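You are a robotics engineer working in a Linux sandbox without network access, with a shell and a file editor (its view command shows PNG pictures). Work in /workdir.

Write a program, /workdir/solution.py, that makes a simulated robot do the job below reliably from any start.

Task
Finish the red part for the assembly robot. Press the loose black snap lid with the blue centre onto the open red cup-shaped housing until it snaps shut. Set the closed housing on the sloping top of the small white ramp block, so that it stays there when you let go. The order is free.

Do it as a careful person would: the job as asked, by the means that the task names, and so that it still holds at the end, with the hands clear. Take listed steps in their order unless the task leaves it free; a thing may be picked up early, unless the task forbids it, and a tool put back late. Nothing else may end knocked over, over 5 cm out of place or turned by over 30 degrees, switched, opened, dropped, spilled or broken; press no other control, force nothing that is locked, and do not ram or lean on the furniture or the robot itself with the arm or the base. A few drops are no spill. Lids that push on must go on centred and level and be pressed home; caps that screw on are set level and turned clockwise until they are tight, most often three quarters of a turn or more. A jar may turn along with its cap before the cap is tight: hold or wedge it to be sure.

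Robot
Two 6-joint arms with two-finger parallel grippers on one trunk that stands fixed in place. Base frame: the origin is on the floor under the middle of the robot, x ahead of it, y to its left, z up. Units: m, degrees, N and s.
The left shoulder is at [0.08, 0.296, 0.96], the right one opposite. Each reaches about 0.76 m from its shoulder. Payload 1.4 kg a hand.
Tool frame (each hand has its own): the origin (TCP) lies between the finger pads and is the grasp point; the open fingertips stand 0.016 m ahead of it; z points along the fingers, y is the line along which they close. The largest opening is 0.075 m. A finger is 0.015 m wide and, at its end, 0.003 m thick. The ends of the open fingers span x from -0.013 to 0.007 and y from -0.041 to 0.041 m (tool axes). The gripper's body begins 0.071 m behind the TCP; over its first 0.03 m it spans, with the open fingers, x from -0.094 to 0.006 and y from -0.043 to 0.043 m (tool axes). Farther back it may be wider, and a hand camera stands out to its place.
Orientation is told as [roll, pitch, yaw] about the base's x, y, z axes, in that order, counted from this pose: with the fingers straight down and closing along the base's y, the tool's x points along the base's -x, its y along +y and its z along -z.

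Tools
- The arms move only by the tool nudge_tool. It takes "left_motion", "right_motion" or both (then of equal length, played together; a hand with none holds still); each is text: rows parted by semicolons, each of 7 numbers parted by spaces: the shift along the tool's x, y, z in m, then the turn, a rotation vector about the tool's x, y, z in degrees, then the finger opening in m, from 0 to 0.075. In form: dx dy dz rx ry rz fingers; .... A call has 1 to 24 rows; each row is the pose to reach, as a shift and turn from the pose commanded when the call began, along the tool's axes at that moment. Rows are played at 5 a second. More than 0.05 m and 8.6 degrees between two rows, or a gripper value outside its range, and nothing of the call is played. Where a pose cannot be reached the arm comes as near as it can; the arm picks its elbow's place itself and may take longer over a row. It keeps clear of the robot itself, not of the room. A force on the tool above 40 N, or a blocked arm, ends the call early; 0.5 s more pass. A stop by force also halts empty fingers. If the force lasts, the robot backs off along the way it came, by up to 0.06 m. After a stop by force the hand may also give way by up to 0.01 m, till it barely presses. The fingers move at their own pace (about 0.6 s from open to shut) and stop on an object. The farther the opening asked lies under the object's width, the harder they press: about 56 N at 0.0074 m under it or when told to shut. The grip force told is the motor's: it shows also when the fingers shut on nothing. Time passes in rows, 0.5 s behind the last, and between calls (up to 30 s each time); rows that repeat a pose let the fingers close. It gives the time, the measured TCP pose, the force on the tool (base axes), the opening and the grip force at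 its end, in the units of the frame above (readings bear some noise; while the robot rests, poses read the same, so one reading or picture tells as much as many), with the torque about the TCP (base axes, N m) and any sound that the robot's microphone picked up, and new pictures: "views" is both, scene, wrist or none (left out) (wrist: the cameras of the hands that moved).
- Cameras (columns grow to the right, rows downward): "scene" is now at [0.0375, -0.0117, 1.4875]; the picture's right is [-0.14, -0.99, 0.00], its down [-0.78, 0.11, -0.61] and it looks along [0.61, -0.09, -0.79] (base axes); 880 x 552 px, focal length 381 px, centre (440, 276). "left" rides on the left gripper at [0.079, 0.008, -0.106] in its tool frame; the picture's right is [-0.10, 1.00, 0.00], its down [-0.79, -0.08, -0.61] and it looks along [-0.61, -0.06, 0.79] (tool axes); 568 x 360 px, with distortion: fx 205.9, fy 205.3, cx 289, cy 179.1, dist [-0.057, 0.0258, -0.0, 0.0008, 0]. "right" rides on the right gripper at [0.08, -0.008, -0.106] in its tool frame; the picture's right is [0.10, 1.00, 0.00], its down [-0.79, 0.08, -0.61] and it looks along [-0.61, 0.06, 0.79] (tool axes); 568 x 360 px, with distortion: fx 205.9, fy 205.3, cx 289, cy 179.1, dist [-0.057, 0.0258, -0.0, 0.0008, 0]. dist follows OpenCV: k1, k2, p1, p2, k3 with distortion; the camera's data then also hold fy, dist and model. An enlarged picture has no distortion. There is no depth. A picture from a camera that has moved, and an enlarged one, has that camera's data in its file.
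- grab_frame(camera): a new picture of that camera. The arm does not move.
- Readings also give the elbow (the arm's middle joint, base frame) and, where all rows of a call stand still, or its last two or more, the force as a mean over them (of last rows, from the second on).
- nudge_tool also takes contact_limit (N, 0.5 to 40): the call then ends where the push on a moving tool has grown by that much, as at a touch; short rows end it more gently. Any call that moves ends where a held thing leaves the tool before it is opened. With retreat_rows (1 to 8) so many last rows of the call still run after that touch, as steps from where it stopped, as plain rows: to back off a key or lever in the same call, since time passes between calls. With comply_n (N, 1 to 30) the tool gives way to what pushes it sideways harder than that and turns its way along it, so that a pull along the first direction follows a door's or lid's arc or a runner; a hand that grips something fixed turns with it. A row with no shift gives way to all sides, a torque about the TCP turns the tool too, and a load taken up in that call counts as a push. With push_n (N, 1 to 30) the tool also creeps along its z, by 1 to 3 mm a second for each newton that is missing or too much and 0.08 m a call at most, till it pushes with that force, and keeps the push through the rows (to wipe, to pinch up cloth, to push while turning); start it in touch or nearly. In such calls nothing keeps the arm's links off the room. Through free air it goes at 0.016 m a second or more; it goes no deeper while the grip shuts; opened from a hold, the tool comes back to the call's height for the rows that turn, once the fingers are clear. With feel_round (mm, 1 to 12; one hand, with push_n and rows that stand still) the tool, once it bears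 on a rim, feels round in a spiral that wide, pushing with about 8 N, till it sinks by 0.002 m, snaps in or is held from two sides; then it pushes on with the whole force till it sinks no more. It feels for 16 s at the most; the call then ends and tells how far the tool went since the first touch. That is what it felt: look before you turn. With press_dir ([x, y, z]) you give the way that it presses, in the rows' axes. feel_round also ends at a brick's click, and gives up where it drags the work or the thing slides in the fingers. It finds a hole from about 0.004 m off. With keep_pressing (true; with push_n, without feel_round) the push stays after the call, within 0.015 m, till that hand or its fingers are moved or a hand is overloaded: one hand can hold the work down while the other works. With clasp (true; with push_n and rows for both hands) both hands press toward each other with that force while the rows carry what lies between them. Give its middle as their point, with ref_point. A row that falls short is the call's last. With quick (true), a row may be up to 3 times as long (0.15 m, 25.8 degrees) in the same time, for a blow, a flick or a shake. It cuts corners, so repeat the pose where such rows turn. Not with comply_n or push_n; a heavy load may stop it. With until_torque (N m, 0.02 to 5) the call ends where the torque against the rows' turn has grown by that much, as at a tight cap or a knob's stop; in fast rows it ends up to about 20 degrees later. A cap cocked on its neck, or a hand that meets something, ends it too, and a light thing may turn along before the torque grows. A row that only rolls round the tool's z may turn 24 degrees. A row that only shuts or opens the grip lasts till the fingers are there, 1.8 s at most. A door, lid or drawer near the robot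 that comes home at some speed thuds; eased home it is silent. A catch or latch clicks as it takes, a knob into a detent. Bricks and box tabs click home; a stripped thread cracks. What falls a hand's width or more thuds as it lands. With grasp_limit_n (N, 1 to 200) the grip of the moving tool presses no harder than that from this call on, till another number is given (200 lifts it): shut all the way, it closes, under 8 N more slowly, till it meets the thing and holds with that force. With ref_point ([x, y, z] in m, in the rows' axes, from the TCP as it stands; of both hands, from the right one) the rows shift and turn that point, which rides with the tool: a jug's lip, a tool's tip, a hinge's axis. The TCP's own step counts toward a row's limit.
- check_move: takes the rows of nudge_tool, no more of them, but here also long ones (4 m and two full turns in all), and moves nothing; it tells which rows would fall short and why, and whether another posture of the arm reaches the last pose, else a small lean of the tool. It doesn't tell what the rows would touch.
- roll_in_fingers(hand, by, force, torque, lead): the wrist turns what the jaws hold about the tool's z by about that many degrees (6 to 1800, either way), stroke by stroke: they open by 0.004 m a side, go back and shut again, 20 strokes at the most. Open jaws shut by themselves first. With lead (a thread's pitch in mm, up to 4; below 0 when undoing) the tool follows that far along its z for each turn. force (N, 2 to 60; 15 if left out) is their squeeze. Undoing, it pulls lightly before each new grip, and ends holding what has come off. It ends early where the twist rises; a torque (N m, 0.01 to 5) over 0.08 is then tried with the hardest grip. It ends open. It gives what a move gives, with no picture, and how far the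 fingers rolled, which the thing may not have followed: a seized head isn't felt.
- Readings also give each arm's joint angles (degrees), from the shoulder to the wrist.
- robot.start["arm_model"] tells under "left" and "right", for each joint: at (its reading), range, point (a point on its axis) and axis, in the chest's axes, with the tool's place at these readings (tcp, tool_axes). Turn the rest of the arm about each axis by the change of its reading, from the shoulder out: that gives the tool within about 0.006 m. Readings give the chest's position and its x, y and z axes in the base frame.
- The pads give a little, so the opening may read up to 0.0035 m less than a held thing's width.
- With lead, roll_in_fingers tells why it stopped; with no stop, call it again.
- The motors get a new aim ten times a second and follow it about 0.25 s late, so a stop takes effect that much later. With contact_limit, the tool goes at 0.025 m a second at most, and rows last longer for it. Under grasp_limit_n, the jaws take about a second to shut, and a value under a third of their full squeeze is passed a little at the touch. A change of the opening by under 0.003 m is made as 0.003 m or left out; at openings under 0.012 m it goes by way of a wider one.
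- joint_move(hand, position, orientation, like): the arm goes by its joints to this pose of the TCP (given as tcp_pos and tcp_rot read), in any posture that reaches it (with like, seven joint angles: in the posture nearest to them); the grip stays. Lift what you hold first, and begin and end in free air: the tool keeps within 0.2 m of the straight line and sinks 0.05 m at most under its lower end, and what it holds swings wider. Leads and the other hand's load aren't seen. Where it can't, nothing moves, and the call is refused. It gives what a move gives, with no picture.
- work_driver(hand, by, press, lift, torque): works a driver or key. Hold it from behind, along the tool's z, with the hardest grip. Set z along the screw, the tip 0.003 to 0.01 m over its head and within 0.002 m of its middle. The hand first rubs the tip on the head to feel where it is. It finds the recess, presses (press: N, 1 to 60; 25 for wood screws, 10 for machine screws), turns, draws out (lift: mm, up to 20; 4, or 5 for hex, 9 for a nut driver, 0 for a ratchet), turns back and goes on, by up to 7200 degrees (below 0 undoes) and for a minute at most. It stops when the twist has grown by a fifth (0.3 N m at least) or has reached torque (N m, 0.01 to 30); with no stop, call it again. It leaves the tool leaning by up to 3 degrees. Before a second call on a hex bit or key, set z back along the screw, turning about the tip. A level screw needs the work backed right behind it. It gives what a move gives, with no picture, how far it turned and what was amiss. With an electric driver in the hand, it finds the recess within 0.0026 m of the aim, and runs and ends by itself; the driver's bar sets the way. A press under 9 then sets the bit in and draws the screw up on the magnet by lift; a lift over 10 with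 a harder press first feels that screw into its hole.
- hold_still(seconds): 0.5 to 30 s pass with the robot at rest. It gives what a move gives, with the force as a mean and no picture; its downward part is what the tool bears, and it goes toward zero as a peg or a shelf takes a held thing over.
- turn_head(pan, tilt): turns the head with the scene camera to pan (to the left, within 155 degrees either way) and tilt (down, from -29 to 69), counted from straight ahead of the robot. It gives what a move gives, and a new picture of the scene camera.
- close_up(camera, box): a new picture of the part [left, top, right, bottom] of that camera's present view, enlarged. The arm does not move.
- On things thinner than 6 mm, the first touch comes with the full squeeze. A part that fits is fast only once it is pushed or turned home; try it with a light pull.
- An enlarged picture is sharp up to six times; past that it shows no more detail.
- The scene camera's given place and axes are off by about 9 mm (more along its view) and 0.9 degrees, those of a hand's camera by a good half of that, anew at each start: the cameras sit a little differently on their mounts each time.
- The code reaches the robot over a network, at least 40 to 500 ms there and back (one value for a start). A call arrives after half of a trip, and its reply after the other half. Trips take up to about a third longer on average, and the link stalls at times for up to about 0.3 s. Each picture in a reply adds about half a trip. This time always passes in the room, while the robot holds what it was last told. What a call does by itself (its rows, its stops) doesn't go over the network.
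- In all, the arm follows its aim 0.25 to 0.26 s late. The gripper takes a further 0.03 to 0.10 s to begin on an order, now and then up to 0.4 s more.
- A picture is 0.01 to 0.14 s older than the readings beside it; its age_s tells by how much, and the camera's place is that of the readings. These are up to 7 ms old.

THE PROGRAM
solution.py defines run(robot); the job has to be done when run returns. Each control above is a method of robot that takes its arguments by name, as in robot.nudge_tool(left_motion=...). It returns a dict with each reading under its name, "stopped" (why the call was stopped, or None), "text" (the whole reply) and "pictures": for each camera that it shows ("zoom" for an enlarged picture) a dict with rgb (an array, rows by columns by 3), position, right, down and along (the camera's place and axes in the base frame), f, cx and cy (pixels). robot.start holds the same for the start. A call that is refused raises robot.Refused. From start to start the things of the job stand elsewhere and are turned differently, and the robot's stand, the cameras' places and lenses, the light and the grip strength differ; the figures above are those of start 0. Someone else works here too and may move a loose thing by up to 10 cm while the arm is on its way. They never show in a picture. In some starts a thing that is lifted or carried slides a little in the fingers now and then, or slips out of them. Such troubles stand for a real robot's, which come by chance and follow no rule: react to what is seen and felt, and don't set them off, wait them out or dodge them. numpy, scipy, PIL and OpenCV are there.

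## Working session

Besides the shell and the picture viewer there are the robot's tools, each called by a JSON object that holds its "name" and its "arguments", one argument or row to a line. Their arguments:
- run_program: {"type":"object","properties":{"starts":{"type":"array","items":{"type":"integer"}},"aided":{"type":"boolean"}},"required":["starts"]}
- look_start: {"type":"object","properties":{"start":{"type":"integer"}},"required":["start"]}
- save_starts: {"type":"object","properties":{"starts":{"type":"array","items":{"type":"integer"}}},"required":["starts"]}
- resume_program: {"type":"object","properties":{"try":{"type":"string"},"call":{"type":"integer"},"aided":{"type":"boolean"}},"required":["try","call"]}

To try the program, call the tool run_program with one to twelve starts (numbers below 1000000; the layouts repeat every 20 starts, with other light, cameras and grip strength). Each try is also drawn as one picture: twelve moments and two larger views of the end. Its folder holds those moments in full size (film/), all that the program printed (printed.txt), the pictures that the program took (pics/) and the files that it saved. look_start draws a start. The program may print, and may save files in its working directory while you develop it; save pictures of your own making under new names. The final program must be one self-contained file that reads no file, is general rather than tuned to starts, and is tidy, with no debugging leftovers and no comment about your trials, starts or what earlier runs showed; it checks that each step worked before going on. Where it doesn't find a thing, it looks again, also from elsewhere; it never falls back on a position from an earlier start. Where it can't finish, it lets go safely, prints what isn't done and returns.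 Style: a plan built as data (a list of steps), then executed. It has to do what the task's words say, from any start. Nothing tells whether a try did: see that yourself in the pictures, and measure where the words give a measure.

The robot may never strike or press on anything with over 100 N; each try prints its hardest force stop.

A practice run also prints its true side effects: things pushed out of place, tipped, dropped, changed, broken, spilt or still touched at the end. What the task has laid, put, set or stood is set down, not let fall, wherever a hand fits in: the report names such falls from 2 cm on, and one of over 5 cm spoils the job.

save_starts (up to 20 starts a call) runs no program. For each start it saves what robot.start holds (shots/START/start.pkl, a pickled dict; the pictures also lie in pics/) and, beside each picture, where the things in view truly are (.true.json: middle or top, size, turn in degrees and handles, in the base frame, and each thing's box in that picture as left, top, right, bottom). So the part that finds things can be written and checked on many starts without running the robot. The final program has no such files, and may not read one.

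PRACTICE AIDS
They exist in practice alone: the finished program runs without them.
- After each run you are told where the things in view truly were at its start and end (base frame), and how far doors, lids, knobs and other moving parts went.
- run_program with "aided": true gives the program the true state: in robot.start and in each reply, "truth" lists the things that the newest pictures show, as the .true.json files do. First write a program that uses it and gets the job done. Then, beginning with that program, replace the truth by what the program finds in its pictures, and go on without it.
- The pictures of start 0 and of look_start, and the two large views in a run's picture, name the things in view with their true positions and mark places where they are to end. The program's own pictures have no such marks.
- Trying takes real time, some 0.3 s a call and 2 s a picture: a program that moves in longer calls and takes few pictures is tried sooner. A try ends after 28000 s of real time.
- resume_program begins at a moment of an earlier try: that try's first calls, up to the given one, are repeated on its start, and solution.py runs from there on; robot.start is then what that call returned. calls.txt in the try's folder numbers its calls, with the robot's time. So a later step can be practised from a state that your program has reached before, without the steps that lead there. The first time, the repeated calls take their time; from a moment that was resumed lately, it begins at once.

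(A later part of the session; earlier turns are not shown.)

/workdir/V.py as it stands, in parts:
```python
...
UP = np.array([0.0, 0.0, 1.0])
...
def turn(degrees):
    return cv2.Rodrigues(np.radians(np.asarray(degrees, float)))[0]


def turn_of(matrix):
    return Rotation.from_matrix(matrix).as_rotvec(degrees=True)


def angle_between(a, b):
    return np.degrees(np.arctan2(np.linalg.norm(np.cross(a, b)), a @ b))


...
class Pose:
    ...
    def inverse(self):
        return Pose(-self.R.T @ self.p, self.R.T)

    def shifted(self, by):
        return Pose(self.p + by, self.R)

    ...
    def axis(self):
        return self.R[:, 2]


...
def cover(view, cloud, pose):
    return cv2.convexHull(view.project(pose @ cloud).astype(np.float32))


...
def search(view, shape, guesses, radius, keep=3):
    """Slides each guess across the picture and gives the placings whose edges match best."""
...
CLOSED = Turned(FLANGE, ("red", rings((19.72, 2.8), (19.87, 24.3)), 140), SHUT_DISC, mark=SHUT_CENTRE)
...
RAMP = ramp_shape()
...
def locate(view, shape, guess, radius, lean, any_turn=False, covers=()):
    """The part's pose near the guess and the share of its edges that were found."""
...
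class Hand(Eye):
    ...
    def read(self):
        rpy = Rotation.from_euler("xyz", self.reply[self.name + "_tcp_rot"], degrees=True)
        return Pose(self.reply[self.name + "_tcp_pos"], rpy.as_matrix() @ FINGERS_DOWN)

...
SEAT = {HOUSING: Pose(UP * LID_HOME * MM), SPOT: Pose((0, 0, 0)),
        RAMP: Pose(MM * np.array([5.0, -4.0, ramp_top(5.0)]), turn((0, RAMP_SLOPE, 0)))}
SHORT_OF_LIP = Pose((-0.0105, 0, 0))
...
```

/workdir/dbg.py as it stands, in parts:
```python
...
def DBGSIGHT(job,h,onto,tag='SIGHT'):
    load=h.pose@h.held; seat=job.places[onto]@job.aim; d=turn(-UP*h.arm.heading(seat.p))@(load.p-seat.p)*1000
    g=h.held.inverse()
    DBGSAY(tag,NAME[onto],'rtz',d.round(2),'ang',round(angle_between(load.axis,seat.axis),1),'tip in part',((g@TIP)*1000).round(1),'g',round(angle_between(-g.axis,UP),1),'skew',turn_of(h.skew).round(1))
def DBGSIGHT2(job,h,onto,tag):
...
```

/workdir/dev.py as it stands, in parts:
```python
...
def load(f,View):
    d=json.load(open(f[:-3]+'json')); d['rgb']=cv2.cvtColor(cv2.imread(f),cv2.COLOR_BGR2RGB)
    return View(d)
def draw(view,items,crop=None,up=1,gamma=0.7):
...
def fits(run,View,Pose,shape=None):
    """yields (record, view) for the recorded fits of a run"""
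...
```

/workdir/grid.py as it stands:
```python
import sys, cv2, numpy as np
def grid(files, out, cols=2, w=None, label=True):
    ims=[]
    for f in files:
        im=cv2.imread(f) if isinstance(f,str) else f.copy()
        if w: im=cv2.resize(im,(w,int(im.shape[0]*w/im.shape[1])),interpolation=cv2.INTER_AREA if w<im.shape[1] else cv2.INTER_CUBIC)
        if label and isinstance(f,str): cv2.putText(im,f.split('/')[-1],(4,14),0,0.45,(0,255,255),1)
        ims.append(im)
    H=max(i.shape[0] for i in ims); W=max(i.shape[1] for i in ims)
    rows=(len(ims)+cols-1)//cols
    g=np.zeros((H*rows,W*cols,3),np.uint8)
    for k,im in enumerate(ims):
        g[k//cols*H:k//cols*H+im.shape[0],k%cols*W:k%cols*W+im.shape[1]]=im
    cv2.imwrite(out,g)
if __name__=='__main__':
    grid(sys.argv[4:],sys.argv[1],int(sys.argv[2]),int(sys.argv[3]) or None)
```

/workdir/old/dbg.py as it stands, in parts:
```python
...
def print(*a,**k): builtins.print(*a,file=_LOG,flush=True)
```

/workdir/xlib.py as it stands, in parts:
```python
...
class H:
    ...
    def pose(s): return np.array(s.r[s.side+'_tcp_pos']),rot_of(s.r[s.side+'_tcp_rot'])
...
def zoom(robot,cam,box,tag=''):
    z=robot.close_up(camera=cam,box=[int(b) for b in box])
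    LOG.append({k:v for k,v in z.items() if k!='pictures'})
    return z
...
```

```bash
cd /workdir; d=runs/038_start293; n=$(grep -n "STEP set_on_ramp" $d/log.txt | head -1 | cut -d: -f1); sed -n "$n,$((n+85))p" $d/log.txt | cut -c1-175 | sed 's/tip in part//; s/ w 0.*//'
```

```text
STEP set_on_ramp left closed housing ramp
AIM ramp lean 0.0
   l t196.0 at [478.8   1.3 966.3] q [34.7 40.1 55.4 56.4 87.6 -0.1] lag [-0.1   0.71 -0.39 -0.07  0.1   0.2 ] F [2.2, -1.6, 0.2]
      miss r,t,z [-0.7 -1.5  0.2]
   pic 72 closed housing [ 0.4812 -0.0006  0.9406] lean [0.3 0.3] share 0.83
   l t201.2 at [508.2 181.4 994.3] q [ 12.2   8.6 104.2  17.3  83.1   1.3] lag [-0.1  -1.01  0.58 -0.58  0.23  0.56] F [5.7, -1.1, 1.3]
      miss r,t,z [-0.4 -0.6 -2.1]
   pic 73 closed housing [0.5115 0.1793 0.977 ] lean [-12.3 -27. ] share 0.43
   pic 74 ramp [0.5221 0.1734 0.9166] lean [-0.4  2.5] share 0.7
   pic 75 ramp [0.5224 0.1733 0.9207] lean [-0.4 -2.5] share 0.64
ARRIVE ramp [ 5. -2. -0.]
AIM ramp lean 4.0
   l t206.2 at [522.2 179.5 977.8] q [14.6 14.3 98.4 22.6 97.4 30. ] lag [ 0.09  0.75 -0.87  0.82  0.36  0.68] F [-4.3, 1.1, -2.4]
      miss r,t,z [ 0.3 -0.3 -2.2]
   pic 76 closed housing [0.524  0.1768 0.9612] lean [ -4.4 -26.8] share 0.51
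   pic 77 ramp [0.5182 0.1734 0.9206] lean [-1.9  1.1] share 0.78
SIGHT ramp rtz [-0.31 -0.15 16.02] ang 7.2  [ 3.1 -3.3 -0.9] g 16.4 skew [-3.  -0.   2.9]
AIM ramp lean 4.0
   l t209.1 at [524.2 180.3 975.1] q [11.3 16.1 96.1 24.7 88.5 29.7] lag [-0.12  1.06 -0.47  0.61 -0.06 -0.43] F [-6.9, 1.2, -2.6]
      miss r,t,z [ 0.7 -0.8  3.5]
   l t210.2 at [525.2 179.9 975.1] q [11.4 16.2 96.2 24.3 88.7 29.9] lag [-0.1   1.1   0.62  0.4   0.2  -0.2 ] F [1.0, -1.0, 3.6]
      miss r,t,z [ 1.8 -0.9  3.5]
   pic 78 closed housing [0.5336 0.1758 0.9591] lean [-11.6 -28.9] share 0.61
   pic 79 ramp [0.5216 0.1771 0.9201] lean [0.2 0.3] share 0.75
SIGHT ramp rtz [ 7.08 -1.54 14.26] ang 5.4  [-1.2  1.6  2. ] g 13.1 skew [-2.8 -0.3  2.8]
AIM ramp lean 4.0
   l t213.0 at [524.1 180.6 974.7] q [11.7 19.2 89.8 32.1 89.6 29.3] lag [ 0.15  0.84  0.21  0.81  0.59 -0.2 ] F [-6.3, 1.4, -0.6]
      miss r,t,z [ 4.3 -0.8  3. ]
   l t214.2 at [520.7 182.5 974. ] q [11.7 18.6 90.7 32.2 90.  29.5] lag [ 0.   -0.47  0.29  0.96  0.44 -0.2 ] F [3.6, 0.1, 0.6]
      miss r,t,z [0.5 0.2 2.3]
   pic 80 closed housing [0.5279 0.1791 0.9573] lean [-10.1 -25. ] share 0.62
   pic 81 ramp [0.5214 0.1763 0.92  ] lean [ 0.3 -0.2] share 0.67
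SIGHT ramp rtz [ 1.04  1.11 12.44] ang 1.1  [-1.2  1.6  2. ] g 13.0 skew [-2.6  0.   2.6]
   l t217.8 at [524.8 182.  972.3] q [11.7 19.5 90.  31.8 90.1 29.7] lag [ 0.    1.34  0.7   0.4  -0.1  -0.2 ] F [-4.7, 1.0, 1.5]
   pic 82 closed housing [0.5322 0.1785 0.9556] lean [ -9.6 -24.9] share 0.65
   pic 83 ramp [0.5251 0.1758 0.9187] lean [-0.1  0.5] share 0.74
SIGHT ramp rtz [ 1.17  0.92 12.18] ang 1.4  [-1.3  1.7  2.1] g 12.8 skew [-2.6 -0.5  2.8]
   l t220.9 at [532.1 180.1 971.5] q [11.7 20.3 89.6 30.4 90.2 29.7] lag [ 0.    1.93  0.4   1.4  -0.1   0.  ] F [-4.2, 1.1, 3.1]
   pic 84 closed housing [0.54   0.1764 0.955 ] lean [-11.  -26.5] share 0.65
   pic 85 ramp [0.533  0.1746 0.9188] lean [0.2 0.1] share 0.75
SIGHT ramp rtz [ 1.46  0.37 11.47] ang 2.9  [-1.2  1.9  2.1] g 13.2 skew [-2.4 -0.5  2.6]
   l t224.1 at [541.9 178.9 971. ] q [11.7 21.6 88.6 28.8 90.2 29.8] lag [ 0.    1.92  1.    1.6   0.   -0.1 ] F [-0.6, 0.1, 5.9]
   pic 86 closed housing [0.5491 0.1753 0.9547] lean [-11.1 -27.6] share 0.6
   pic 87 ramp [0.5437 0.1734 0.9189] lean [-0.2  0.1] share 0.8
SIGHT ramp rtz [-0.07 -0.02 11.08] ang 4.0  [-0.8  1.1  1.6] g 13.3 skew [-2.5 -0.6  2.8]
   l t227.2 at [552.3 176.9 970.1] q [11.6 23.  87.6 27.2 90.2 29.8] lag [0.1  1.73 1.   1.6  0.   0.  ] F [-8.2, 2.4, 3.3]
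   pic 88 closed housing [0.56   0.1732 0.954 ] lean [-11.3 -28.9] share 0.64
   pic 89 ramp [0.555  0.1715 0.9189] lean [-0.1 -0. ] share 0.8
SIGHT ramp rtz [-0.5  -0.19 10.41] ang 5.4  [-0.8  1.1  1.6] g 13.4 skew [-2.6 -0.6  2.8]
   l t230.2 at [560.8 176.1 969.8] q [11.6 23.9 86.9 25.7 90.3 29.8] lag [ 0.    1.94  0.7   1.5  -0.1   0.  ] F [-1.9, 0.7, 5.1]
   pic 90 closed housing [0.5698 0.1723 0.954 ] lean [-10.6 -30.4] share 0.62
   pic 91 ramp [0.564  0.1704 0.9196] lean [ 0.7 -1. ] share 0.79
SIGHT ramp rtz [0.72 0.76 9.43] ang 5.8  [-1.3  1.8  2.1] g 12.9 skew [-2.4  0.4  2.3]
AIM ramp lean 4.0
   l t233.2 at [564.7 175.5 971.6] q [11.5 29.1 76.1 36.5 90.  29.4] lag [-0.13  1.55 -0.    1.82 -0.48 -0.4 ] F [-6.3, 0.9, 0.1]
      miss r,t,z [3.  0.9 0.4]
   l t234.5 at [561.7 176.  972.1] q [11.4 28.8 76.3 37.1 89.8 29.5] lag [ 0.1  -0.91  0.9   0.72 -0.6  -0.1 ] F [10.3, -2.7, 3.7]
      miss r,t,z [-0.   0.7  0.9]
   pic 92 closed housing [0.5674 0.1726 0.9555] lean [-10.5 -23.4] share 0.61
   pic 93 ramp [0.5659 0.1694 0.9209] lean [-0.4  0.6] share 0.81
SIGHT ramp rtz [-4.54  0.15  9.81] ang 0.9  [-0.7  0.7  1.4] g 13.2 skew [-2.5 -0.2  2.6]
AIM ramp lean 4.0
   l t237.6 at [564.  175.4 970.8] q [11.1 30.4 73.7 39.2 88.8 29.5] lag [-0.13  0.71 -0.38 -0.27 -0.54  0.  ] F [-11.0, 2.0, -1.1]
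      miss r,t,z [-2.3 -0.1 -1.5]
   pic 94 closed housing [0.5703 0.1717 0.954 ] lean [-11.2 -23.1] share 0.58
   pic 95 ramp [0.5686 0.1692 0.9194] lean [0.1 0.2] share 0.83
SIGHT ramp rtz [-4.09 -0.01  9.82] ang 0.0  [-1.1  1.4  1.8] g 13.1 skew [-2.4 -0.4  2.5]
AIM ramp lean 4.0
   l t240.0 at [567.3 174.6 970.6] q [11.1 31.3 72.5 39.5 88.8 29.5] lag [ 0.    0.91 -0.95  0.67  0.    0.  ] F [-10.3, 1.5, -0.8]
      miss r,t,z [-0.7  0.  -0.4]
   pic 96 closed housing [0.5736 0.1709 0.9539] lean [-11.1 -23.6] share 0.6
   pic 97 ramp [0.5722 0.1686 0.9193] lean [ 0.1 -0. ] share 0.85
SIGHT ramp rtz [-4.26 -0.19  9.8 ] ang 0.7  [-1.   1.3  1.7] g 12.9 skew [-2.3 -0.4  2.5]
AIM ramp lean 4.0
   l t242.6 at [571.8 174.2 970.9] q [11.  32.7 70.1 40.8 88.5 29.5] lag [-0.25  0.92 -0.77  0.64 -0.54  0.  ] F [-6.3, 1.4, 0.6]
      miss r,t,z [0.1 0.4 0.1]
   pic 98 closed housing [0.5783 0.1704 0.9541] lean [-11.3 -23. ] share 0.62
   pic 99 ramp [0.5766 0.1683 0.9196] lean [0. 0.] share 0.83
SIGHT ramp rtz [-3.86 -0.32  9.7 ] ang 0.7  [-1.2  1.6  2. ] g 13.0 skew [-2.3 -0.5  2.5]
AIM ramp lean 4.0
   l t245.5 at [575.6 173.9 970.9] q [10.7 34.  67.9 41.9 87.6 29.5] lag [-0.23  0.61 -0.1   0.01 -0.45  0.  ] F [-5.7, 0.3, 0.4]
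      miss r,t,z [-0.1  0.1 -0.3]
   pic 100 closed housing [0.5822 0.1699 0.9541] lean [-11.2 -22.9] share 0.63
   pic 101 ramp [0.58   0.1678 0.9198] lean [ 1.  -0.7] share 0.85
SIGHT ramp rtz [-3.14  0.48  9.44] ang 0.8  [-1.3  1.7  2. ] g 12.6 skew [-1.8  0.4  1.9]
AIM ramp lean 4.0
```

```bash
cd /workdir && d=runs/038_start293; python3 grid.py view/a.png 3 440 $d/dbg_07[1-6].jpg $d/dbg_078.jpg $d/dbg_08[04].jpg; n=$(grep -n "STEP set_on_ramp" $d/log.txt | head -1 | cut -d: -f1); sed -n "$((n-14)),${n}p" $d/log.txt | cut -c1-175; grep -n -A32 "does not come down" $d/log.txt | grep -v "miss r" | cut -c1-150
```

```text
      miss r,t,z [-0.2 -0.6  0.2]
   pic 67 closed housing [0.4834 0.0015 0.9215] lean [-0.  -0.2] share 0.98
   l t187.4 at [480.6   3.6 953.1] q [34.5 38.7 60.8 51.5 87.8  0.4] lag [-0.28 -0.75  0.37 -0.57  0.1   0.29] F [-0.6, -0.5, -0.6] w 0.056 0.1 
      miss r,t,z [-1.5  0.2 -0.9]
   pic 68 closed housing [0.4838 0.0014 0.9214] lean [ 0.1 -0. ] share 0.93
GRIPMISS [ 1.8 -1.2 -3.1]
   l t189.4 at [482.6   0.7 952.5] q [34.6 38.8 61.  50.5 87.8  0.2] lag [-0.1   1.14 -0.2  -0.03  0.    0.2 ] F [-0.3, 0.6, 0.7] w 0.056 0.1 
   pic 69 closed housing [0.4829 0.0002 0.9207] lean [-0.  0.] share 0.93
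GRIPMISS [-1.3  0.6 -3.3]
   l t191.2 at [479.7   1.6 947.3] q [34.7 39.2 61.1 51.1 87.7  0.1] lag [-0.1   1.07 -0.1   0.1   0.1   0.1 ] F [-6.7, 4.6, -1.1] w 0.056 0.1 
   pic 70 closed housing [ 0.4824 -0.0001  0.9203] lean [ 0.1 -0. ] share 0.92
GRIPMISS [ 1.4 -0.8  1.6]
   l t193.7 at [480.2   2.1 946.3] q [34.6 39.4 61.1 51.  87.7  0.1] lag [ 0.    0.73 -0.1   0.35  0.1   0.1 ] F [-2.26, 1.66, 0.32] w 0.0385 50.8 
   pic 71 closed housing [0.4826 0.0001 0.9206] lean [0.1 0.1] share 0.86
STEP set_on_ramp left closed housing ramp
377:TROUBLE the closed housing does not come down on the middle of the ramp
378-   l t284.0 at [618.5 161.8 971.5] q [ 9.9 50.5 39.7 54.7 83.8 30.1] lag [ 0.  -0.7  1.3 -0.6  0.   0. ] F [2.8, -0.8, 2.3] w 0.0384 51.1 
379-AIM free spot lean 0.0
380-   l t287.8 at [616.2 163.3 969.9] q [ 9.7 45.  51.  46.3 83.6 30. ] lag [-0.05 -1.52  0.28 -0.25 -0.3   0.1 ] F [-1.8, -0.1, -0.4] w 0.0384 51.4 
382-   l t289.2 at [613.9 161.9 981.2] q [10.  44.8 48.8 48.6 83.7 30. ] lag [-0.06 -1.8   0.76 -1.63 -0.1   0.5 ] F [-1.7, 1.0, -2.9] w 0.0384 50.9 
384-   pic 128 closed housing [0.6128 0.1561 0.9662] lean [-17.  -20.7] share 0.58
385-   l t295.5 at [379.2 260.5 960. ] q [ 6.5  8.7 99.  59.6 89.2  1. ] lag [-0.3  -1.42  0.25  0.36 -0.08 -0.29] F [5.2, -0.8, 2.6] w 0.0384 50.9 
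387-   pic 129 closed housing [0.3785 0.2603 0.9415] lean [-0.2  0.3] share 0.65
388-   l t298.4 at [377.9 261.  951. ] q [ 6.4 10.2 99.1 59.7 89.1  0.9] lag [ 0.1  -0.13 -0.1  -0.1   0.1   0.1 ] F [-3.0, -0.5, -1.0] w 0.0384 50.9 
389-   l t299.9 at [378.  261.  948.8] q [ 6.4 10.7 99.1 59.7 89.1  0.9] lag [0.   0.87 0.   0.   0.   0.  ] F [-3.4, 0.1, 1.7] w 0.0384 50.1 
390-   l t301.0 at [378.4 261.  948.6] q [ 6.3 11.3 98.5 60.3 89.   0.8] lag [ 0.1   0.84  0.6  -0.6   0.1   0.1 ] F [-7.4, 0.2, 2.5] w 0.0384 51.4 
391-   l t302.3 at [378.8 261.2 948.7] q [ 6.3 12.  97.5 61.2 89.   0.8] lag [ 0.    0.72  1.   -0.9   0.    0.  ] F [2.9, -2.0, 7.5] w 0.0384 50.8 
392-   l t303.6 at [379.1 261.2 948.6] q [ 6.2 12.4 97.  61.6 88.9  0.8] lag [ 0.1   0.97  0.5  -0.4   0.1   0.  ] F [-6.7, -0.8, 1.5] w 0.0384 50.9 
393-   pic 130 closed housing [0.3771 0.261  0.9302] lean [-0.3  4.1] share 0.62
394-   l t305.7 at [379.2 261.4 949.1] q [ 6.1 12.4 96.9 61.8 88.8  0.8] lag [ 0.1  0.   0.1 -0.2  0.1  0. ] F [-7.9, -0.2, -2.0] w 0.0384 51.8 
395-   l t307.4 at [380.2 261.3 949.3] q [ 6.2 12.4 96.9 61.5 88.8  0.8] lag [0.  0.  0.1 0.1 0.1 0. ] F [0.88, -0.6, 1.12] w 0.0564 0.0 
396-   l t309.1 at [373.8 260.9 987.8] q [ 6.3 11.1 89.7 70.4 88.7  0.8] lag [ 0.15 -1.08 -0.42  0.14  0.1   0.  ] F [1.1, 0.1, -1.9] w 0.0564 0.0 
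398-   pic 131 closed housing [0.3885 0.2616 0.9204] lean [ 1.1 -1.5] share 0.72
399-   l t311.4 at [ 373.9  261.9 1008.6] q [ 6.1 12.2 83.7 75.9 88.6  0.6] lag [ 0.2   0.23 -0.52  0.34  0.1   0.2 ] F [-7.4, 0.1, -4.6] w 0.0564 0.0
401-   l t313.8 at [ 247.1  457.1 1034.9] q [-40.8  -0.3  91.6  83.2  89.2   1.4] lag [-0.18  0.28 -0.53  0.46  0.06  0.04] F [-2.6, -1.8, -2.8] w 0.0
403-   pic 132 ramp [0.6098 0.1566 0.9323] lean [ 0.2 -0.9] share 0.9
404-   pic 133 ramp [ 0.6159 -0.404   0.8983] lean [ 1.1 -0.3] share 0.32
405-   pic 134 closed housing [0.3753 0.2595 0.9349] lean [ 0.1 -1.2] share 0.66
406-PLAN [('l', 'closed housing', 'ramp')]
407-STEP pick left closed housing ramp
408-   l t323.8 at [ 383.1  266.1 1019.1] q [  4.8  -6.7 104.5  51.5  88.    1.3] lag [ 0.56 -0.01  0.81 -0.26  0.69  0.1 ] F [-1.1, 0.7, 1.3] w 0.075
```

View /workdir/view/a.png

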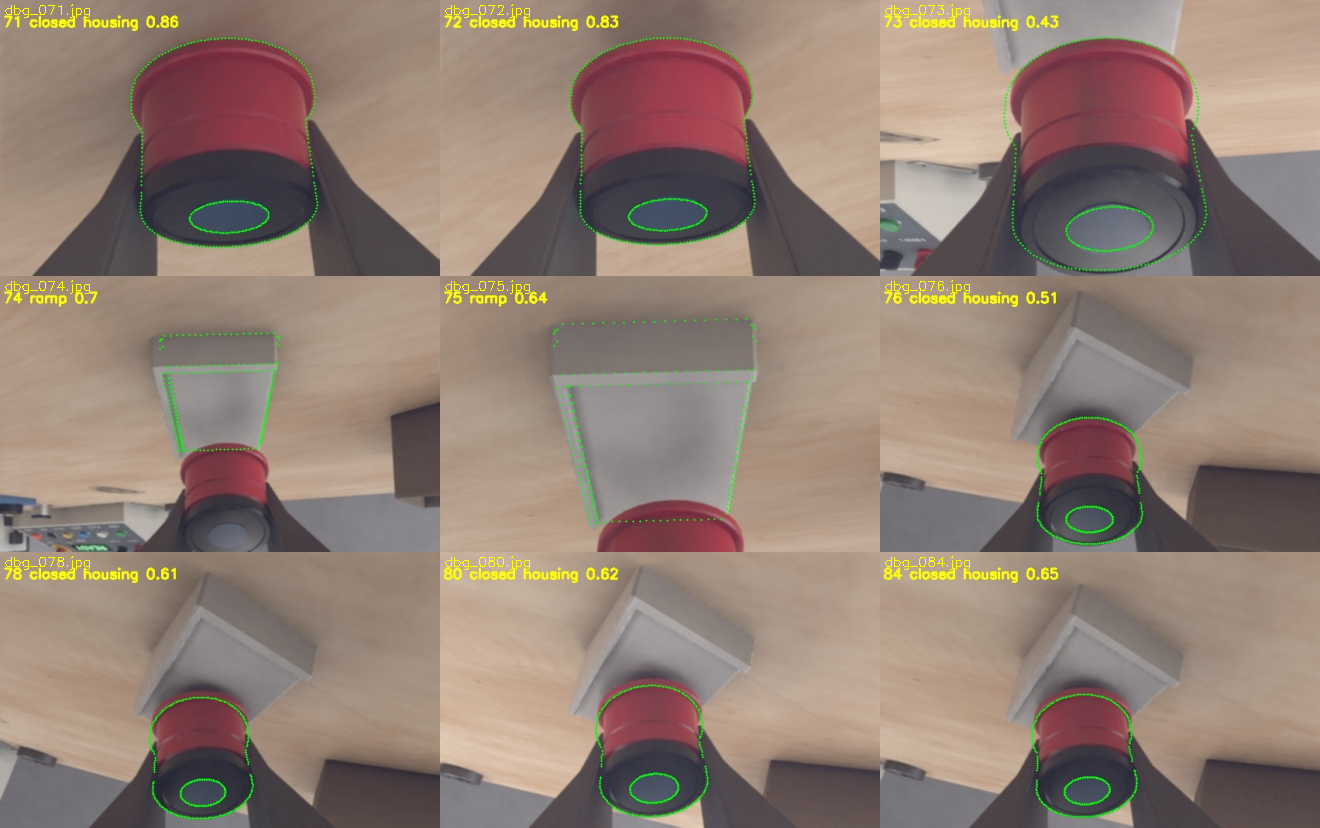

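```bash
cd /workdir && export OMP_NUM_THREADS=1 && d=runs/038_start293; grep -n "PUSH\|AFTER\|heard\|SIGHT housing" $d/log.txt | cut -c1-230 | tail -12; python3 - <<'EOF'
from V import *
import dev
from grid import grid
ims=[]
for r,v in dev.fits('runs/038_start293',View,Pose):
    if r['n'] in (72,73,129,131,135,134):
        im=cv2.rotate(dev.draw(v,[]),cv2.ROTATE_180); cv2.putText(im,str(r['n']),(4,20),0,0.7,(0,255,255),2); ims.append(im)
grid(ims,'view/a.png',3)
EOF
python3 -c "
import cv2; im=cv2.imread('/workdir/view/a.png'); print(im.shape); s=1500/im.shape[1]; cv2.imwrite('/workdir/view/a.png',cv2.resize(im,None,fx=s,fy=s,interpolation=cv2.INTER_AREA))"
```

```text
124:SIGHT housing rtz [ 0.5  -0.36  4.52] ang 0.4 tip in part [-0.2 -0.2  4.3] g 27.3 skew [ 1.5  2.6 -0.8]
128:SIGHT housing rtz [ 1.67 -0.43  3.2 ] ang 0.5 tip in part [-0.1 -0.1  4.2] g 27.2 skew [ 1.6  1.9 -0.9]
132:SIGHT housing rtz [ 1.12 -0.42  8.98] ang 0.7 tip in part [ 0.  -0.1  4.2] g 27.2 skew [ 1.7  2.7 -0.9]
140:SIGHT housing rtz [ 2.42 -0.66 14.36] ang 0.9 tip in part [-0.2 -0.2  4.3] g 27.2 skew [ 1.6  2.5 -0.9]
148:SIGHT housing rtz [ 3.22 -1.14 13.41] ang 0.9 tip in part [-0.2 -0.2  4.3] g 27.2 skew [ 1.7  2.7 -0.9]
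154:SIGHT housing rtz [-1.65 -0.59  8.4 ] ang 0.3 tip in part [-0.1 -0.2  4.3] g 27.2 skew [ 1.7  2.8 -0.9]
162:SIGHT housing rtz [ 0.39 -0.68 13.6 ] ang 0.3 tip in part [-0.2 -0.2  4.3] g 27.2 skew [ 1.7  2.8 -0.9]
166:SIGHT housing rtz [-0.64 -0.94  3.18] ang 0.7 tip in part [-0.  -0.1  4.2] g 27.2 skew [ 1.5  2.4 -0.8]
169:   r t148.4 at [480.2  10.3 964.2] q [35.9 42.6 51.5 57.7 88.2 -0.5] lag [-0.1   6.43  3.04  2.29  0.3   0.1 ] F [-2.1, -0.5, 17.5] w 0.0384 51.0 {'heard': 'snap'}
171:PUSH 16.0 True
174:AFTER housing rtz [ 0.34 -0.02 -0.18] ang 1.0 tip in part [-0.1 -0.2  4.2] g 26.3 skew [ 1.3  1.5 -0.7]
219:   l t201.2 at [508.2 181.4 994.3] q [ 12.2   8.6 104.2  17.3  83.1   1.3] lag [-0.1  -1.01  0.58 -0.58  0.23  0.56] F [5.7, -1.1, 1.3] w 0.0384 50.8 {'heard': 'pop'}
(1104, 2640, 3)
```

View /workdir/view/a.png

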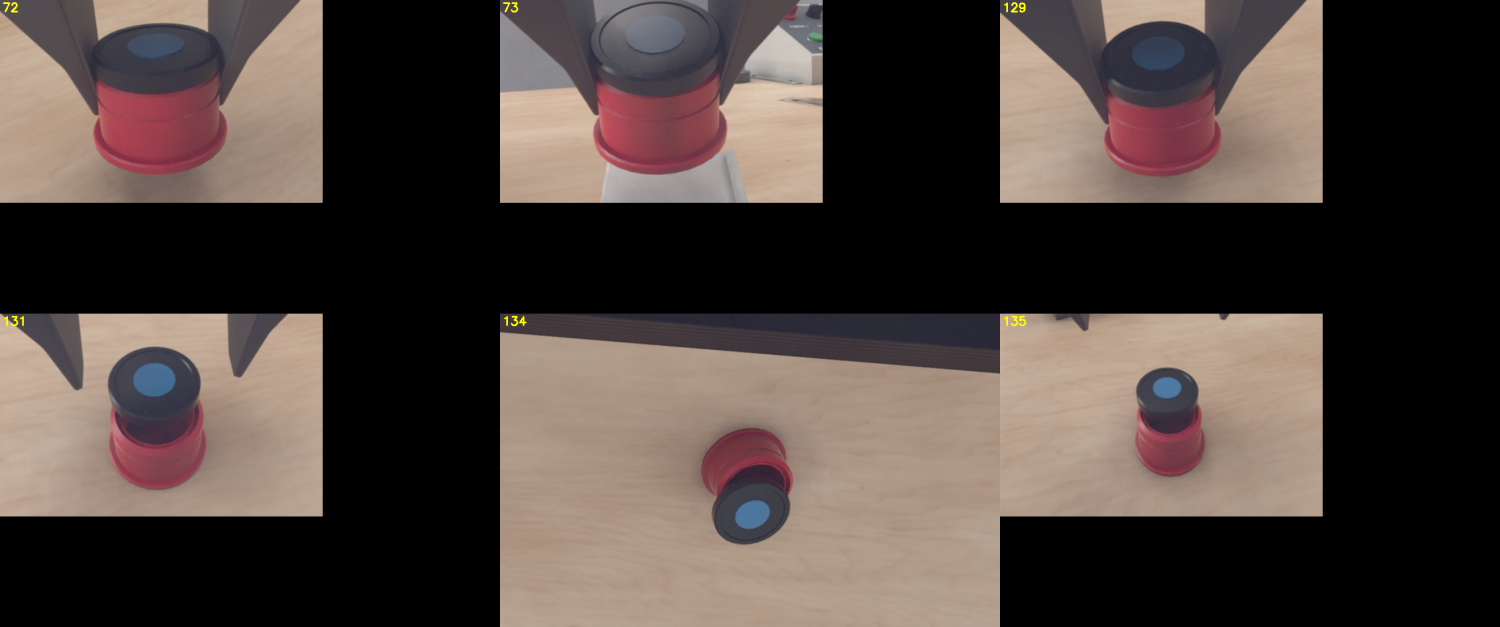

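```bash
cd /workdir; grep -ho "'heard': '[^']*'" runs/0[123]*/log.txt | sort | uniq -c; grep -l "pop" runs/0[123]*/log.txt; export OMP_NUM_THREADS=1; cat > t19.py <<'EOF'
import glob,pickle,re,numpy as np
from V import *
tot=0
for d in sorted(glob.glob('runs/0[123][0-9]_*')):
    try: L=open(d+'/log.txt').read().splitlines(); f=open(d+'/fits.pkl','rb')
    except: continue
    F={}
    while True:
        try: r=pickle.load(f); F[r['n']]=r
        except Exception: break
    tot+=1; w=0; ev=[]; step=''
    for l in L:
        m=re.search(r' w (0\.\d+) (\S+)',l)
        if m: w=float(m[1])
        if l.startswith('STEP'): step=l[5:]
        if l.startswith('TROUBLE') and ('left the' in l or 'shifted' in l): ev.append(step+': '+l[8:])
        m=re.match(r'   pic (\d+) ([a-z ]+?) \[',l)
        if m and 0.033<w<0.047 and int(m[1]) in F and not step.startswith('pick'):
            r=F[int(m[1])]
            held={'lid':'lid top'}.get(step.split()[2],'closed housing' if 'closed' in step.split()[2] else step.split()[2]) if len(step.split())>2 else ''
            if r['shape']==held:
                a=angle_between(r['pose'][1][:,2],r['guess'][1][:,2]); s=np.linalg.norm(r['pose'][0]-r['guess'][0])*1000
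                if a>4 or s>2.5: ev.append(f"{step.split()[0]} {held} pic{m[1]} {a:.0f}deg {s:.0f}mm sh{r['share']:.2f}")
    if ev: print(d[5:],ev[:5],len(ev))
print(tot)
EOF
python3 t19.py
```

```text
     13 'heard': 'pop'
    133 'heard': 'snap'
runs/017_start13/log.txt
runs/018_start0/log.txt
runs/019_start119/log.txt
runs/025_start152/log.txt
runs/030_start198/log.txt
runs/031_start223/log.txt
runs/031_start228/log.txt
runs/033_start239/log.txt
runs/033_start245/log.txt
runs/035_start251/log.txt
runs/038_start293/log.txt
019_start106 ['set_down housing pic11 2deg 10mm sh0.97'] 1
025_start115 ['set_on_ramp closed housing pic51 5deg 3mm sh0.73', 'set_on_ramp closed housing pic52 5deg 2mm sh0.64'] 2
025_start151 ['set_down housing pic12 6deg 7mm sh0.94'] 1
027_start163 ['press_home right lid housing: the lid has left the right hand', 'set_on_ramp left closed housing ramp: the closed housing has left the left hand'] 2
027_start164 ['press_home right lid housing: the lid has left the right hand', 'set_on_ramp left closed housing ramp: the closed housing has left the left hand'] 2
027_start165 ['press_home right lid housing: the lid has left the right hand'] 1
027_start167 ['press_home right lid housing: the lid has left the right hand', 'press_home lid top pic59 5deg 1mm sh0.81', 'press_home lid top pic97 4deg 1mm sh0.77', 'set_on_ramp left closed housing ramp: the closed housing has left the left hand'] 4
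027_start169 ['press_home right lid housing: the lid has left the right hand', 'set_on_ramp left closed housing ramp: the closed housing has left the left hand'] 2
027_start170 ['press_home right lid housing: the lid has left the right hand', 'set_on_ramp right closed housing ramp: the closed housing has left the right hand'] 2
027_start173 ['set_down left housing free spot: the left hand was stopped: stopped in row 15 (left hand): the held thing left the tool; the commanded pose is now the measured one', 'press_home right lid housing: the right hand was stopped: stopped in row 4 (right hand): the held thing left the tool; the commanded pose is now the measured one', 'set_on_ramp left closed housing ramp: the closed housing has left the left hand'] 3
027_start174 ['press_home left lid housing: the lid has left the left hand', 'set_on_ramp left closed housing ramp: the closed housing has left the left hand'] 2
029_start204 ['set_on_ramp closed housing pic86 2deg 3mm sh0.65'] 1
030_start195 ['press_home lid top pic44 4deg 1mm sh0.88', 'set_on_ramp closed housing pic77 7deg 4mm sh0.69', 'set_on_ramp closed housing pic78 5deg 2mm sh0.63'] 3
031_start226 ['press_home lid top pic40 4deg 1mm sh0.98'] 1
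033_start235 ['set_on_ramp closed housing pic78 4deg 4mm sh0.66', 'set_on_ramp closed housing pic79 4deg 3mm sh0.65'] 2
035_start257 ['set_on_ramp closed housing pic49 4deg 2mm sh0.80'] 1
035_start260 ['set_down closed housing pic74 2deg 3mm sh0.74', 'set_down closed housing pic75 2deg 3mm sh0.68'] 2
035_start275 ['press_home lid top pic48 4deg 1mm sh0.93'] 1
038_start293 ['press_home lid top pic25 4deg 0mm sh0.93', 'set_on_ramp closed housing pic73 8deg 10mm sh0.43', 'set_on_ramp closed housing pic76 4deg 1mm sh0.51', 'set_on_ramp closed housing pic78 4deg 7mm sh0.61', 'set_on_ramp closed housing pic128 3deg 8mm sh0.58'] 6
038_start295 ['set_on_ramp closed housing pic93 8deg 4mm sh0.69', 'set_on_ramp closed housing pic94 2deg 3mm sh0.63'] 2
118
```

```bash
cd /workdir && for f in $(grep -l "pop" runs/0[123]*/log.txt); do echo "== $f"; grep -n "heard\|^PUSH.*True\|^STEP\|^TROUBLE" $f | sed "s/ at \[.*F / F /" | cut -c1-110 | grep -B1 -A2 "pop"; done; grep -rl "pop" runs/0[23]*/calls.txt | head
```

```text
== runs/017_start13/log.txt
208:STEP pick left closed housing ramp
224:   l t142.3 F [0.53, -0.07, 0.72] w 0.0385 50.8 {'heard': 'pop'}
226:STEP set_on_ramp left closed housing ramp
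268:   l t165.2 F [0.28, -0.22, 0.54] w 0.0562 0.1 {'heard': 'snap'}
== runs/018_start0/log.txt
297:STEP pick left closed housing ramp
311:   l t228.3 F [-2.9, -0.15, 0.33] w 0.0386 56.3 {'heard': 'pop'}
313:STEP set_on_ramp left closed housing ramp
321:TROUBLE the ramp is hard to reach
--
364:STEP set_on_ramp left closed housing ramp
384:   l t285.2 F [-10.0, 2.4, -2.1] w 0.0386 56.2 {'heard': 'pop'}
389:   l t288.2 F [-0.47, 0.2, -0.26] w 0.0557 0.1 {'heard': 'snap'}
== runs/019_start119/log.txt
133:STEP pick left closed housing ramp
147:   l t101.8 F [-1.16, 0.59, 1.13] w 0.0385 52.8 {'heard': 'pop'}
149:STEP set_on_ramp left closed housing ramp
219:   l t137.3 F [2.36, -1.37, 0.8] w 0.0565 0.1 {'heard': 'snap'}
== runs/025_start152/log.txt
243:STEP pick left closed housing ramp
258:   l t219.2 F [-2.58, 1.9, 0.37] w 0.0384 58.7 {'heard': 'pop'}
260:STEP set_on_ramp left closed housing ramp
286:   l t232.1 F [-0.63, 0.15, -0.7] w 0.0562 0.1 {'heard': 'snap'}
== runs/030_start198/log.txt
175:STEP set_on_ramp left closed housing ramp
197:   l t128.6 F [-3.8, 2.4, -1.7] w 0.0386 54.1 {'heard': 'pop'}
202:   l t131.0 F [-0.05, -0.66, -0.44] w 0.0566 0.0 {'heard': 'snap'}
207:STEP review left closed housing ramp
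== runs/031_start223/log.txt
143:STEP set_on_ramp left closed housing ramp
150:   l t111.2 F [-3.8, 0.0, -3.7] w 0.0378 54.7 {'heard': 'pop'}
176:   l t124.5 F [0.47, -0.13, 0.19] w 0.0559 0.0 {'heard': 'snap'}
183:STEP review left closed housing ramp
== runs/031_start228/log.txt
176:STEP set_on_ramp left closed housing ramp
178:   l t186.6 F [-1.6, 1.9, -2.1] w 0.0385 55.8 {'heard': 'pop'}
203:   l t206.4 F [4.84, -2.23, 2.02] w 0.0565 0.0 {'heard': 'snap'}
208:STEP review left closed housing ramp
== runs/033_start239/log.txt
169:STEP set_on_ramp left closed housing ramp
174:   l t157.5 F [-3.3, 2.2, -3.5] w 0.0382 52.5 {'heard': 'pop'}
208:STEP review left closed housing ramp
== runs/033_start245/log.txt
325:STEP set_on_ramp right closed housing ramp
330:   r t350.7 F [-6.6, -2.7, -2.6] w 0.0384 55.6 {'heard': 'pop'}
353:   r t361.5 F [1.91, 1.33, 0.55] w 0.0562 0.0 {'heard': 'snap'}
358:STEP review right closed housing ramp
== runs/035_start251/log.txt
266:STEP set_down left closed housing free spot
281:   l t188.8 F [-2.0, 0.7, -0.1] w 0.038 58.0 {'heard': 'pop'}
290:   l t197.4 F [-4.3, 3.22, -1.89] w 0.0559 0.0 {'heard': 'snap'}
294:STEP review left closed housing free spot
--
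323:STEP set_on_ramp left closed housing ramp
328:   l t231.5 F [1.8, -0.2, 1.4] w 0.0377 57.3 {'heard': 'pop'}
351:   l t241.4 F [-2.7, 0.1, -1.14] w 0.0749 0.0 {'heard': 'snap'}
359:STEP review left closed housing ramp
== runs/038_start293/log.txt
214:STEP set_on_ramp left closed housing ramp
219:   l t201.2 F [5.7, -1.1, 1.3] w 0.0384 50.8 {'heard': 'pop'}
377:TROUBLE the closed housing does not come down on the middle of the ramp
407:STEP pick left closed housing ramp
```

```bash
cd /workdir; export OMP_NUM_THREADS=1; ls runs/037_start294; python3 - <<'EOF'
import glob,json,numpy as np,cv2
from V import *
import dev
from grid import grid
print(open('runs/037_start294/pics/111_zoom.json').read()[:600])
ims=[]
ramp=Pose((0.43,0.095,0.92),turn(UP*14)); h=None
for n in (108,111,114,117,120,171,173,175,177,180,182,184,186,189,191,193,195,197,200,202,205,207):
    v=dev.load(f'runs/037_start294/pics/{n}_zoom.png',View)
    if n==171: ramp=ramp.shifted((-0.005,0,0)); h=None
    if h is None:
        h,s=locate(v,CLOSED,(ramp@SEAT[RAMP]@SHORT_OF_LIP).shifted(UP*0.015),0.03,6)
    else: h=v.pose@rel
    h,s=locate(v,CLOSED,h,0.008,6); rel=v.pose.inverse()@h
    ramp,sr=locate(v,RAMP,ramp,0.02,6,False,[cover(v,CLOSED.cloud,h)])
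    ramp,sr=locate(v,RAMP,ramp,0.01,6,False,[cover(v,CLOSED.cloud,h)])
    a=(ramp@SEAT[RAMP]@SHORT_OF_LIP).inverse()@h
    print(n,'load in seat',(a.p*1000).round(1),np.degrees(a.axis[:2]).round(1),'load',(h.p*1000).round(1),'ramp',(ramp.p*1000).round(1),turn_of(ramp.R).round(1),round(s,2),round(sr,2))
    if n<121 or n==177: ims.append(cv2.rotate(dev.draw(v,[(CLOSED,h),(RAMP,ramp)],crop=(440,370)),cv2.ROTATE_180))
grid(ims,'view/a.png',3)
EOF
```

```text
calls.txt
film
film.png
pics
printed.txt
solution.py
{"position": [0.3554, 0.1448, 1.0542], "right": [0.5678, 0.8096, -0.1487], "down": [0.5538, -0.2421, 0.7967], "along": [0.609, -0.5347, -0.5859], "f": 518.8, "cx": 267.4, "cy": 299.1, "age_s": 0.14}
108 load in seat [-8.6  5.7 25.6] [5.5 1.9] load [432.   72.  960.9] ramp [439.8  75.5 911.3] [ 4.1 -5.6 17. ] 0.92 0.72
111 load in seat [-5.  -1.1  9.1] [-0.9  0.6] load [432.7  66.6 945.7] ramp [439.3  75.7 913. ] [ 3.8 -4.6 16.7] 0.96 0.68
114 load in seat [-1.3 -3.7 11.2] [-6.2 -1.2] load [436.7  63.7 945.3] ramp [438.6  73.9 911.7] [ 3.4 -4.5 16.5] 0.89 0.63
117 load in seat [12.1 -9.5  9.3] [-6.3  0.8] load [443.9  60.5 939.4] ramp [432.3  73.3 912.3] [ 4.8 -4.2 15.6] 0.97 0.67
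120 load in seat [16.  -8.1 13. ] [-2.5 -2.1] load [426.1  65.6 939.8] ramp [411.8  76.3 909.6] [ 4.6 -6.7 14.3] 0.94 0.73
171 load in seat [-8.5  5.1 23.6] [4.  4.1] load [404.4  74.6 960.5] ramp [411.6  78.  912.6] [ 3.7 -4.5 14.4] 0.96 0.7
173 load in seat [-6.2  8.7 18.5] [6.2 1.9] load [403.2  74.8 951.4] ramp [412.4  75.6 909.2] [ 5.1 -6.9 15.3] 0.93 0.63
175 load in seat [-15.2  10.1  21.4] [5.2 2.2] load [399.7  72.7 952.7] ramp [415.5  73.8 904.9] [ 4.5 -5.2 14.2] 0.95 0.66
177 load in seat [-6.7 -0.1 11.9] [1.2 0.7] load [403.7  67.4 946.7] ramp [412.2  76.  911.1] [ 3.9 -5.7 14.7] 0.96 0.69
180 load in seat [-3.6 -2.5  8.8] [0.7 0.7] load [404.9  66.3 942.9] ramp [410.4  76.1 911. ] [ 3.6 -4.9 14.1] 0.93 0.67
182 load in seat [-3.5 -2.   9.7] [-0.1  0.3] load [405.4  67.5 944.8] ramp [410.9  76.7 912.1] [ 3.4 -5.1 13.8] 0.94 0.62
184 load in seat [-1.9 -3.1  8.3] [-0.6  0.3] load [406.1  66.5 942.6] ramp [409.8  76.3 911.6] [ 3.3 -4.2 13.7] 0.92 0.68
186 load in seat [-3.6 -0.9 10. ] [ 0.5 -0.1] load [404.8  68.9 946.6] ramp [410.7  76.9 913.5] [ 3.3 -5.2 13.5] 0.94 0.66
189 load in seat [-0.  -3.5  8. ] [ 0.1 -0.2] load [406.2  67.1 941.8] ramp [408.3  76.7 911.7] [ 3.1 -4.4 13.1] 0.9 0.68
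191 load in seat [-0.8 -2.4  8.8] [0.1 0.4] load [404.6  68.5 943.5] ramp [407.8  77.2 912.3] [ 3.3 -4.9 12.7] 0.93 0.67
193 load in seat [-4.2  2.1 10. ] [0.1 0.1] load [399.7  70.4 945.3] ramp [406.8  75.8 911.9] [ 3.6 -5.1 12.7] 0.94 0.62
195 load in seat [-1.8 -0.4  8.5] [ 0.  -0.1] load [401.8  68.9 942.7] ramp [406.4  75.9 911.4] [ 3.2 -4.7 12.2] 0.94 0.66
197 load in seat [ 1.5 -3.6  7.7] [0.  0.9] load [404.9  67.  941.2] ramp [405.7  76.7 912. ] [ 3.9 -4.4 12.2] 0.96 0.67
200 load in seat [ 5.3 -5.8  2.2] [-3.4 -2.5] load [397.6  70.2 942.7] ramp [395.4  79.8 919.4] [ 0.2 -0.7  8.7] 0.92 0.66
202 load in seat [ 2.3 -5.3  8.3] [-4.2 -1.9] load [397.1  70.2 950.1] ramp [395.7  79.4 919.9] [ 0.1 -0.8  8.8] 0.97 0.7
205 load in seat [-7.   3.8 12.6] [4.6 1.1] load [391.8  76.9 948.4] ramp [400.9  80.5 911.5] [ 3.1 -4.4 10.5] 0.88 0.71
207 load in seat [-5.2  3.9  8. ] [5.4 1. ] load [391.9  76.1 943.1] ramp [400.8  79.6 911.2] [ 3.5 -4.8 10.5] 0.93 0.68
```

View /workdir/view/a.png

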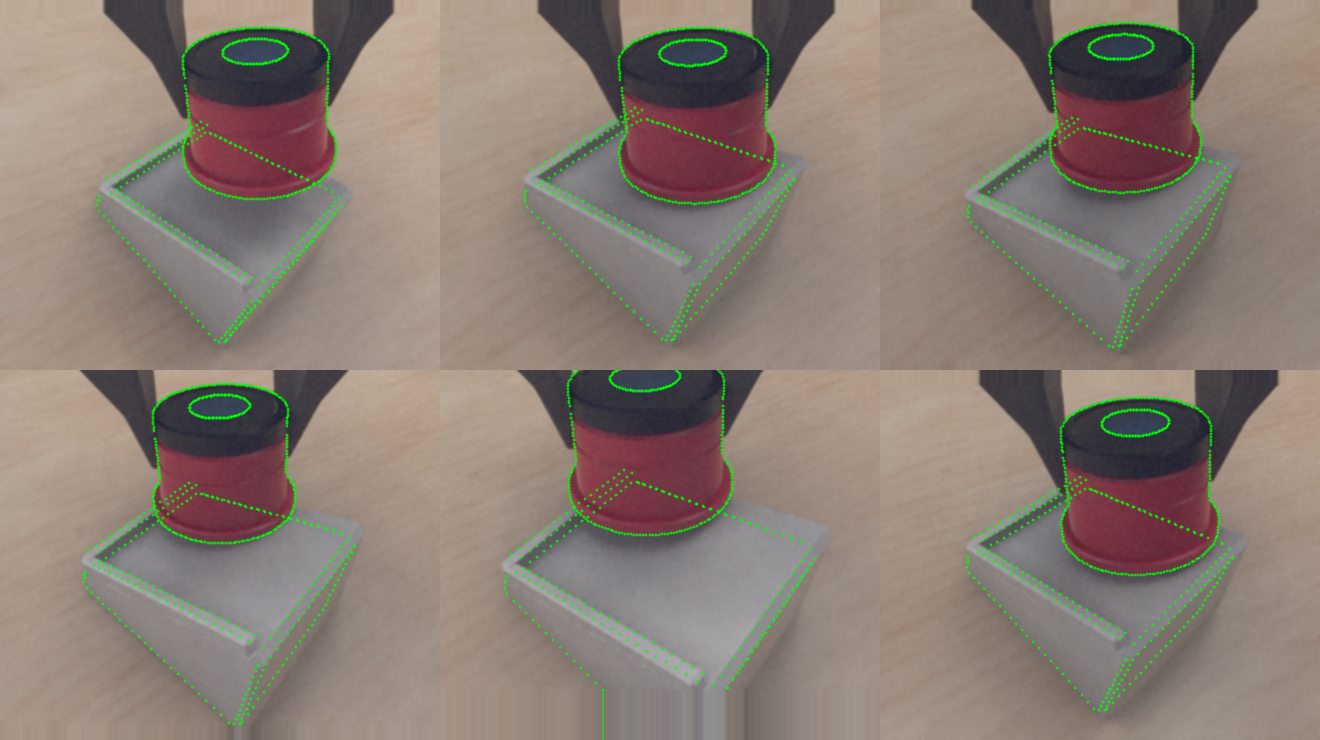

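```bash
cd /workdir; export OMP_NUM_THREADS=1; cat > t20.py <<'EOF'
# builds a benchmark of the hand's looks at the ramp: list of sequences
import glob,pickle,re,json,numpy as np,cv2
from V import *
import dev
seqs=[]
for d in sorted(glob.glob('runs/0[23][0-9]_*')):
    if d<'runs/025': continue
    try: L=open(d+'/log.txt').read().splitlines(); f=open(d+'/fits.pkl','rb')
    except: continue
    F={}
    while True:
        try: r=pickle.load(f); F[r['n']]=r
        except Exception: break
    idx={int(cv2.imread(f).astype(np.int64).sum()):f for f in glob.glob(d+'/pics/*zoom.png')}
    step='';cur=None;last=None
    for l in L:
        if l.startswith('STEP'):
            step=l.split()[1]
            if step=='set_on_ramp': cur=dict(run=d[5:],pick=last,looks=[]); seqs.append(cur)
        if l.startswith(('TROUBLE','ONRAMP')): step=''
        m=re.match(r'   pic (\d+) ([a-z ]+?) \[',l)
        if not m or int(m[1]) not in F: continue
        r=F[int(m[1])]
        if r['call'] not in idx: continue
        r['file']=idx[r['call']]
        if step=='pick': last=r
        if step=='set_on_ramp' and r['shape']=='ramp': cur['looks'].append(r)
pickle.dump(seqs,open('ramp_bench.pkl','wb'))
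EOF
time python3 t20.py; cat > t21.py <<'EOF'
import pickle,json,numpy as np
from V import *
def raw(r):
    j=json.load(open(r['file'][:-3]+'json')); return Pose(j['position'],Rotation.from_matrix(np.column_stack([j[k] for k in('right','down','along')])).as_matrix())
seqs=pickle.load(open('ramp_bench.pkl','rb'))
for s in seqs:
    if not s['looks']: continue
    p=s['pick']
    if angle_between(p['pose'][1][:,2],UP)>10: continue
    fix=raw(p).inverse()@Pose(*p['cam'])    # camera correction at the pick
    out=[]
    for r in s['looks'][:9]:
        w=raw(r)@fix@Pose(*r['cam']).inverse()@Pose(*r['pose'])
        out.append((angle_between(w.axis,UP),(r['pose'][0][2]-p['pose'][0][2])*1000,r['share']))
    o=np.array(out)
    if o[:,0].max()>4 or np.ptp(o[1:,1] if len(o)>1 else o[:,1])>5: print(s['run'],'lean',o[:,0].round(0),'z',o[:,1].round(0),'sh',(o[:,2]*10).round(0))
print(len(seqs),sum(len(s['looks']) for s in seqs))
EOF
python3 t21.py
```

```text
033_start245 lean [10.  2.  4.] z [13. 32. 32.] sh [4. 5. 5.]
034_start247 lean [3. 2. 3. 3. 4. 5.] z [-2. -3. -3. -2. -2. -2.] sh [9. 8. 8. 7. 7. 6.]
100 573
real	1m20.631s
user	1m10.701s
sys	0m4.879s
```

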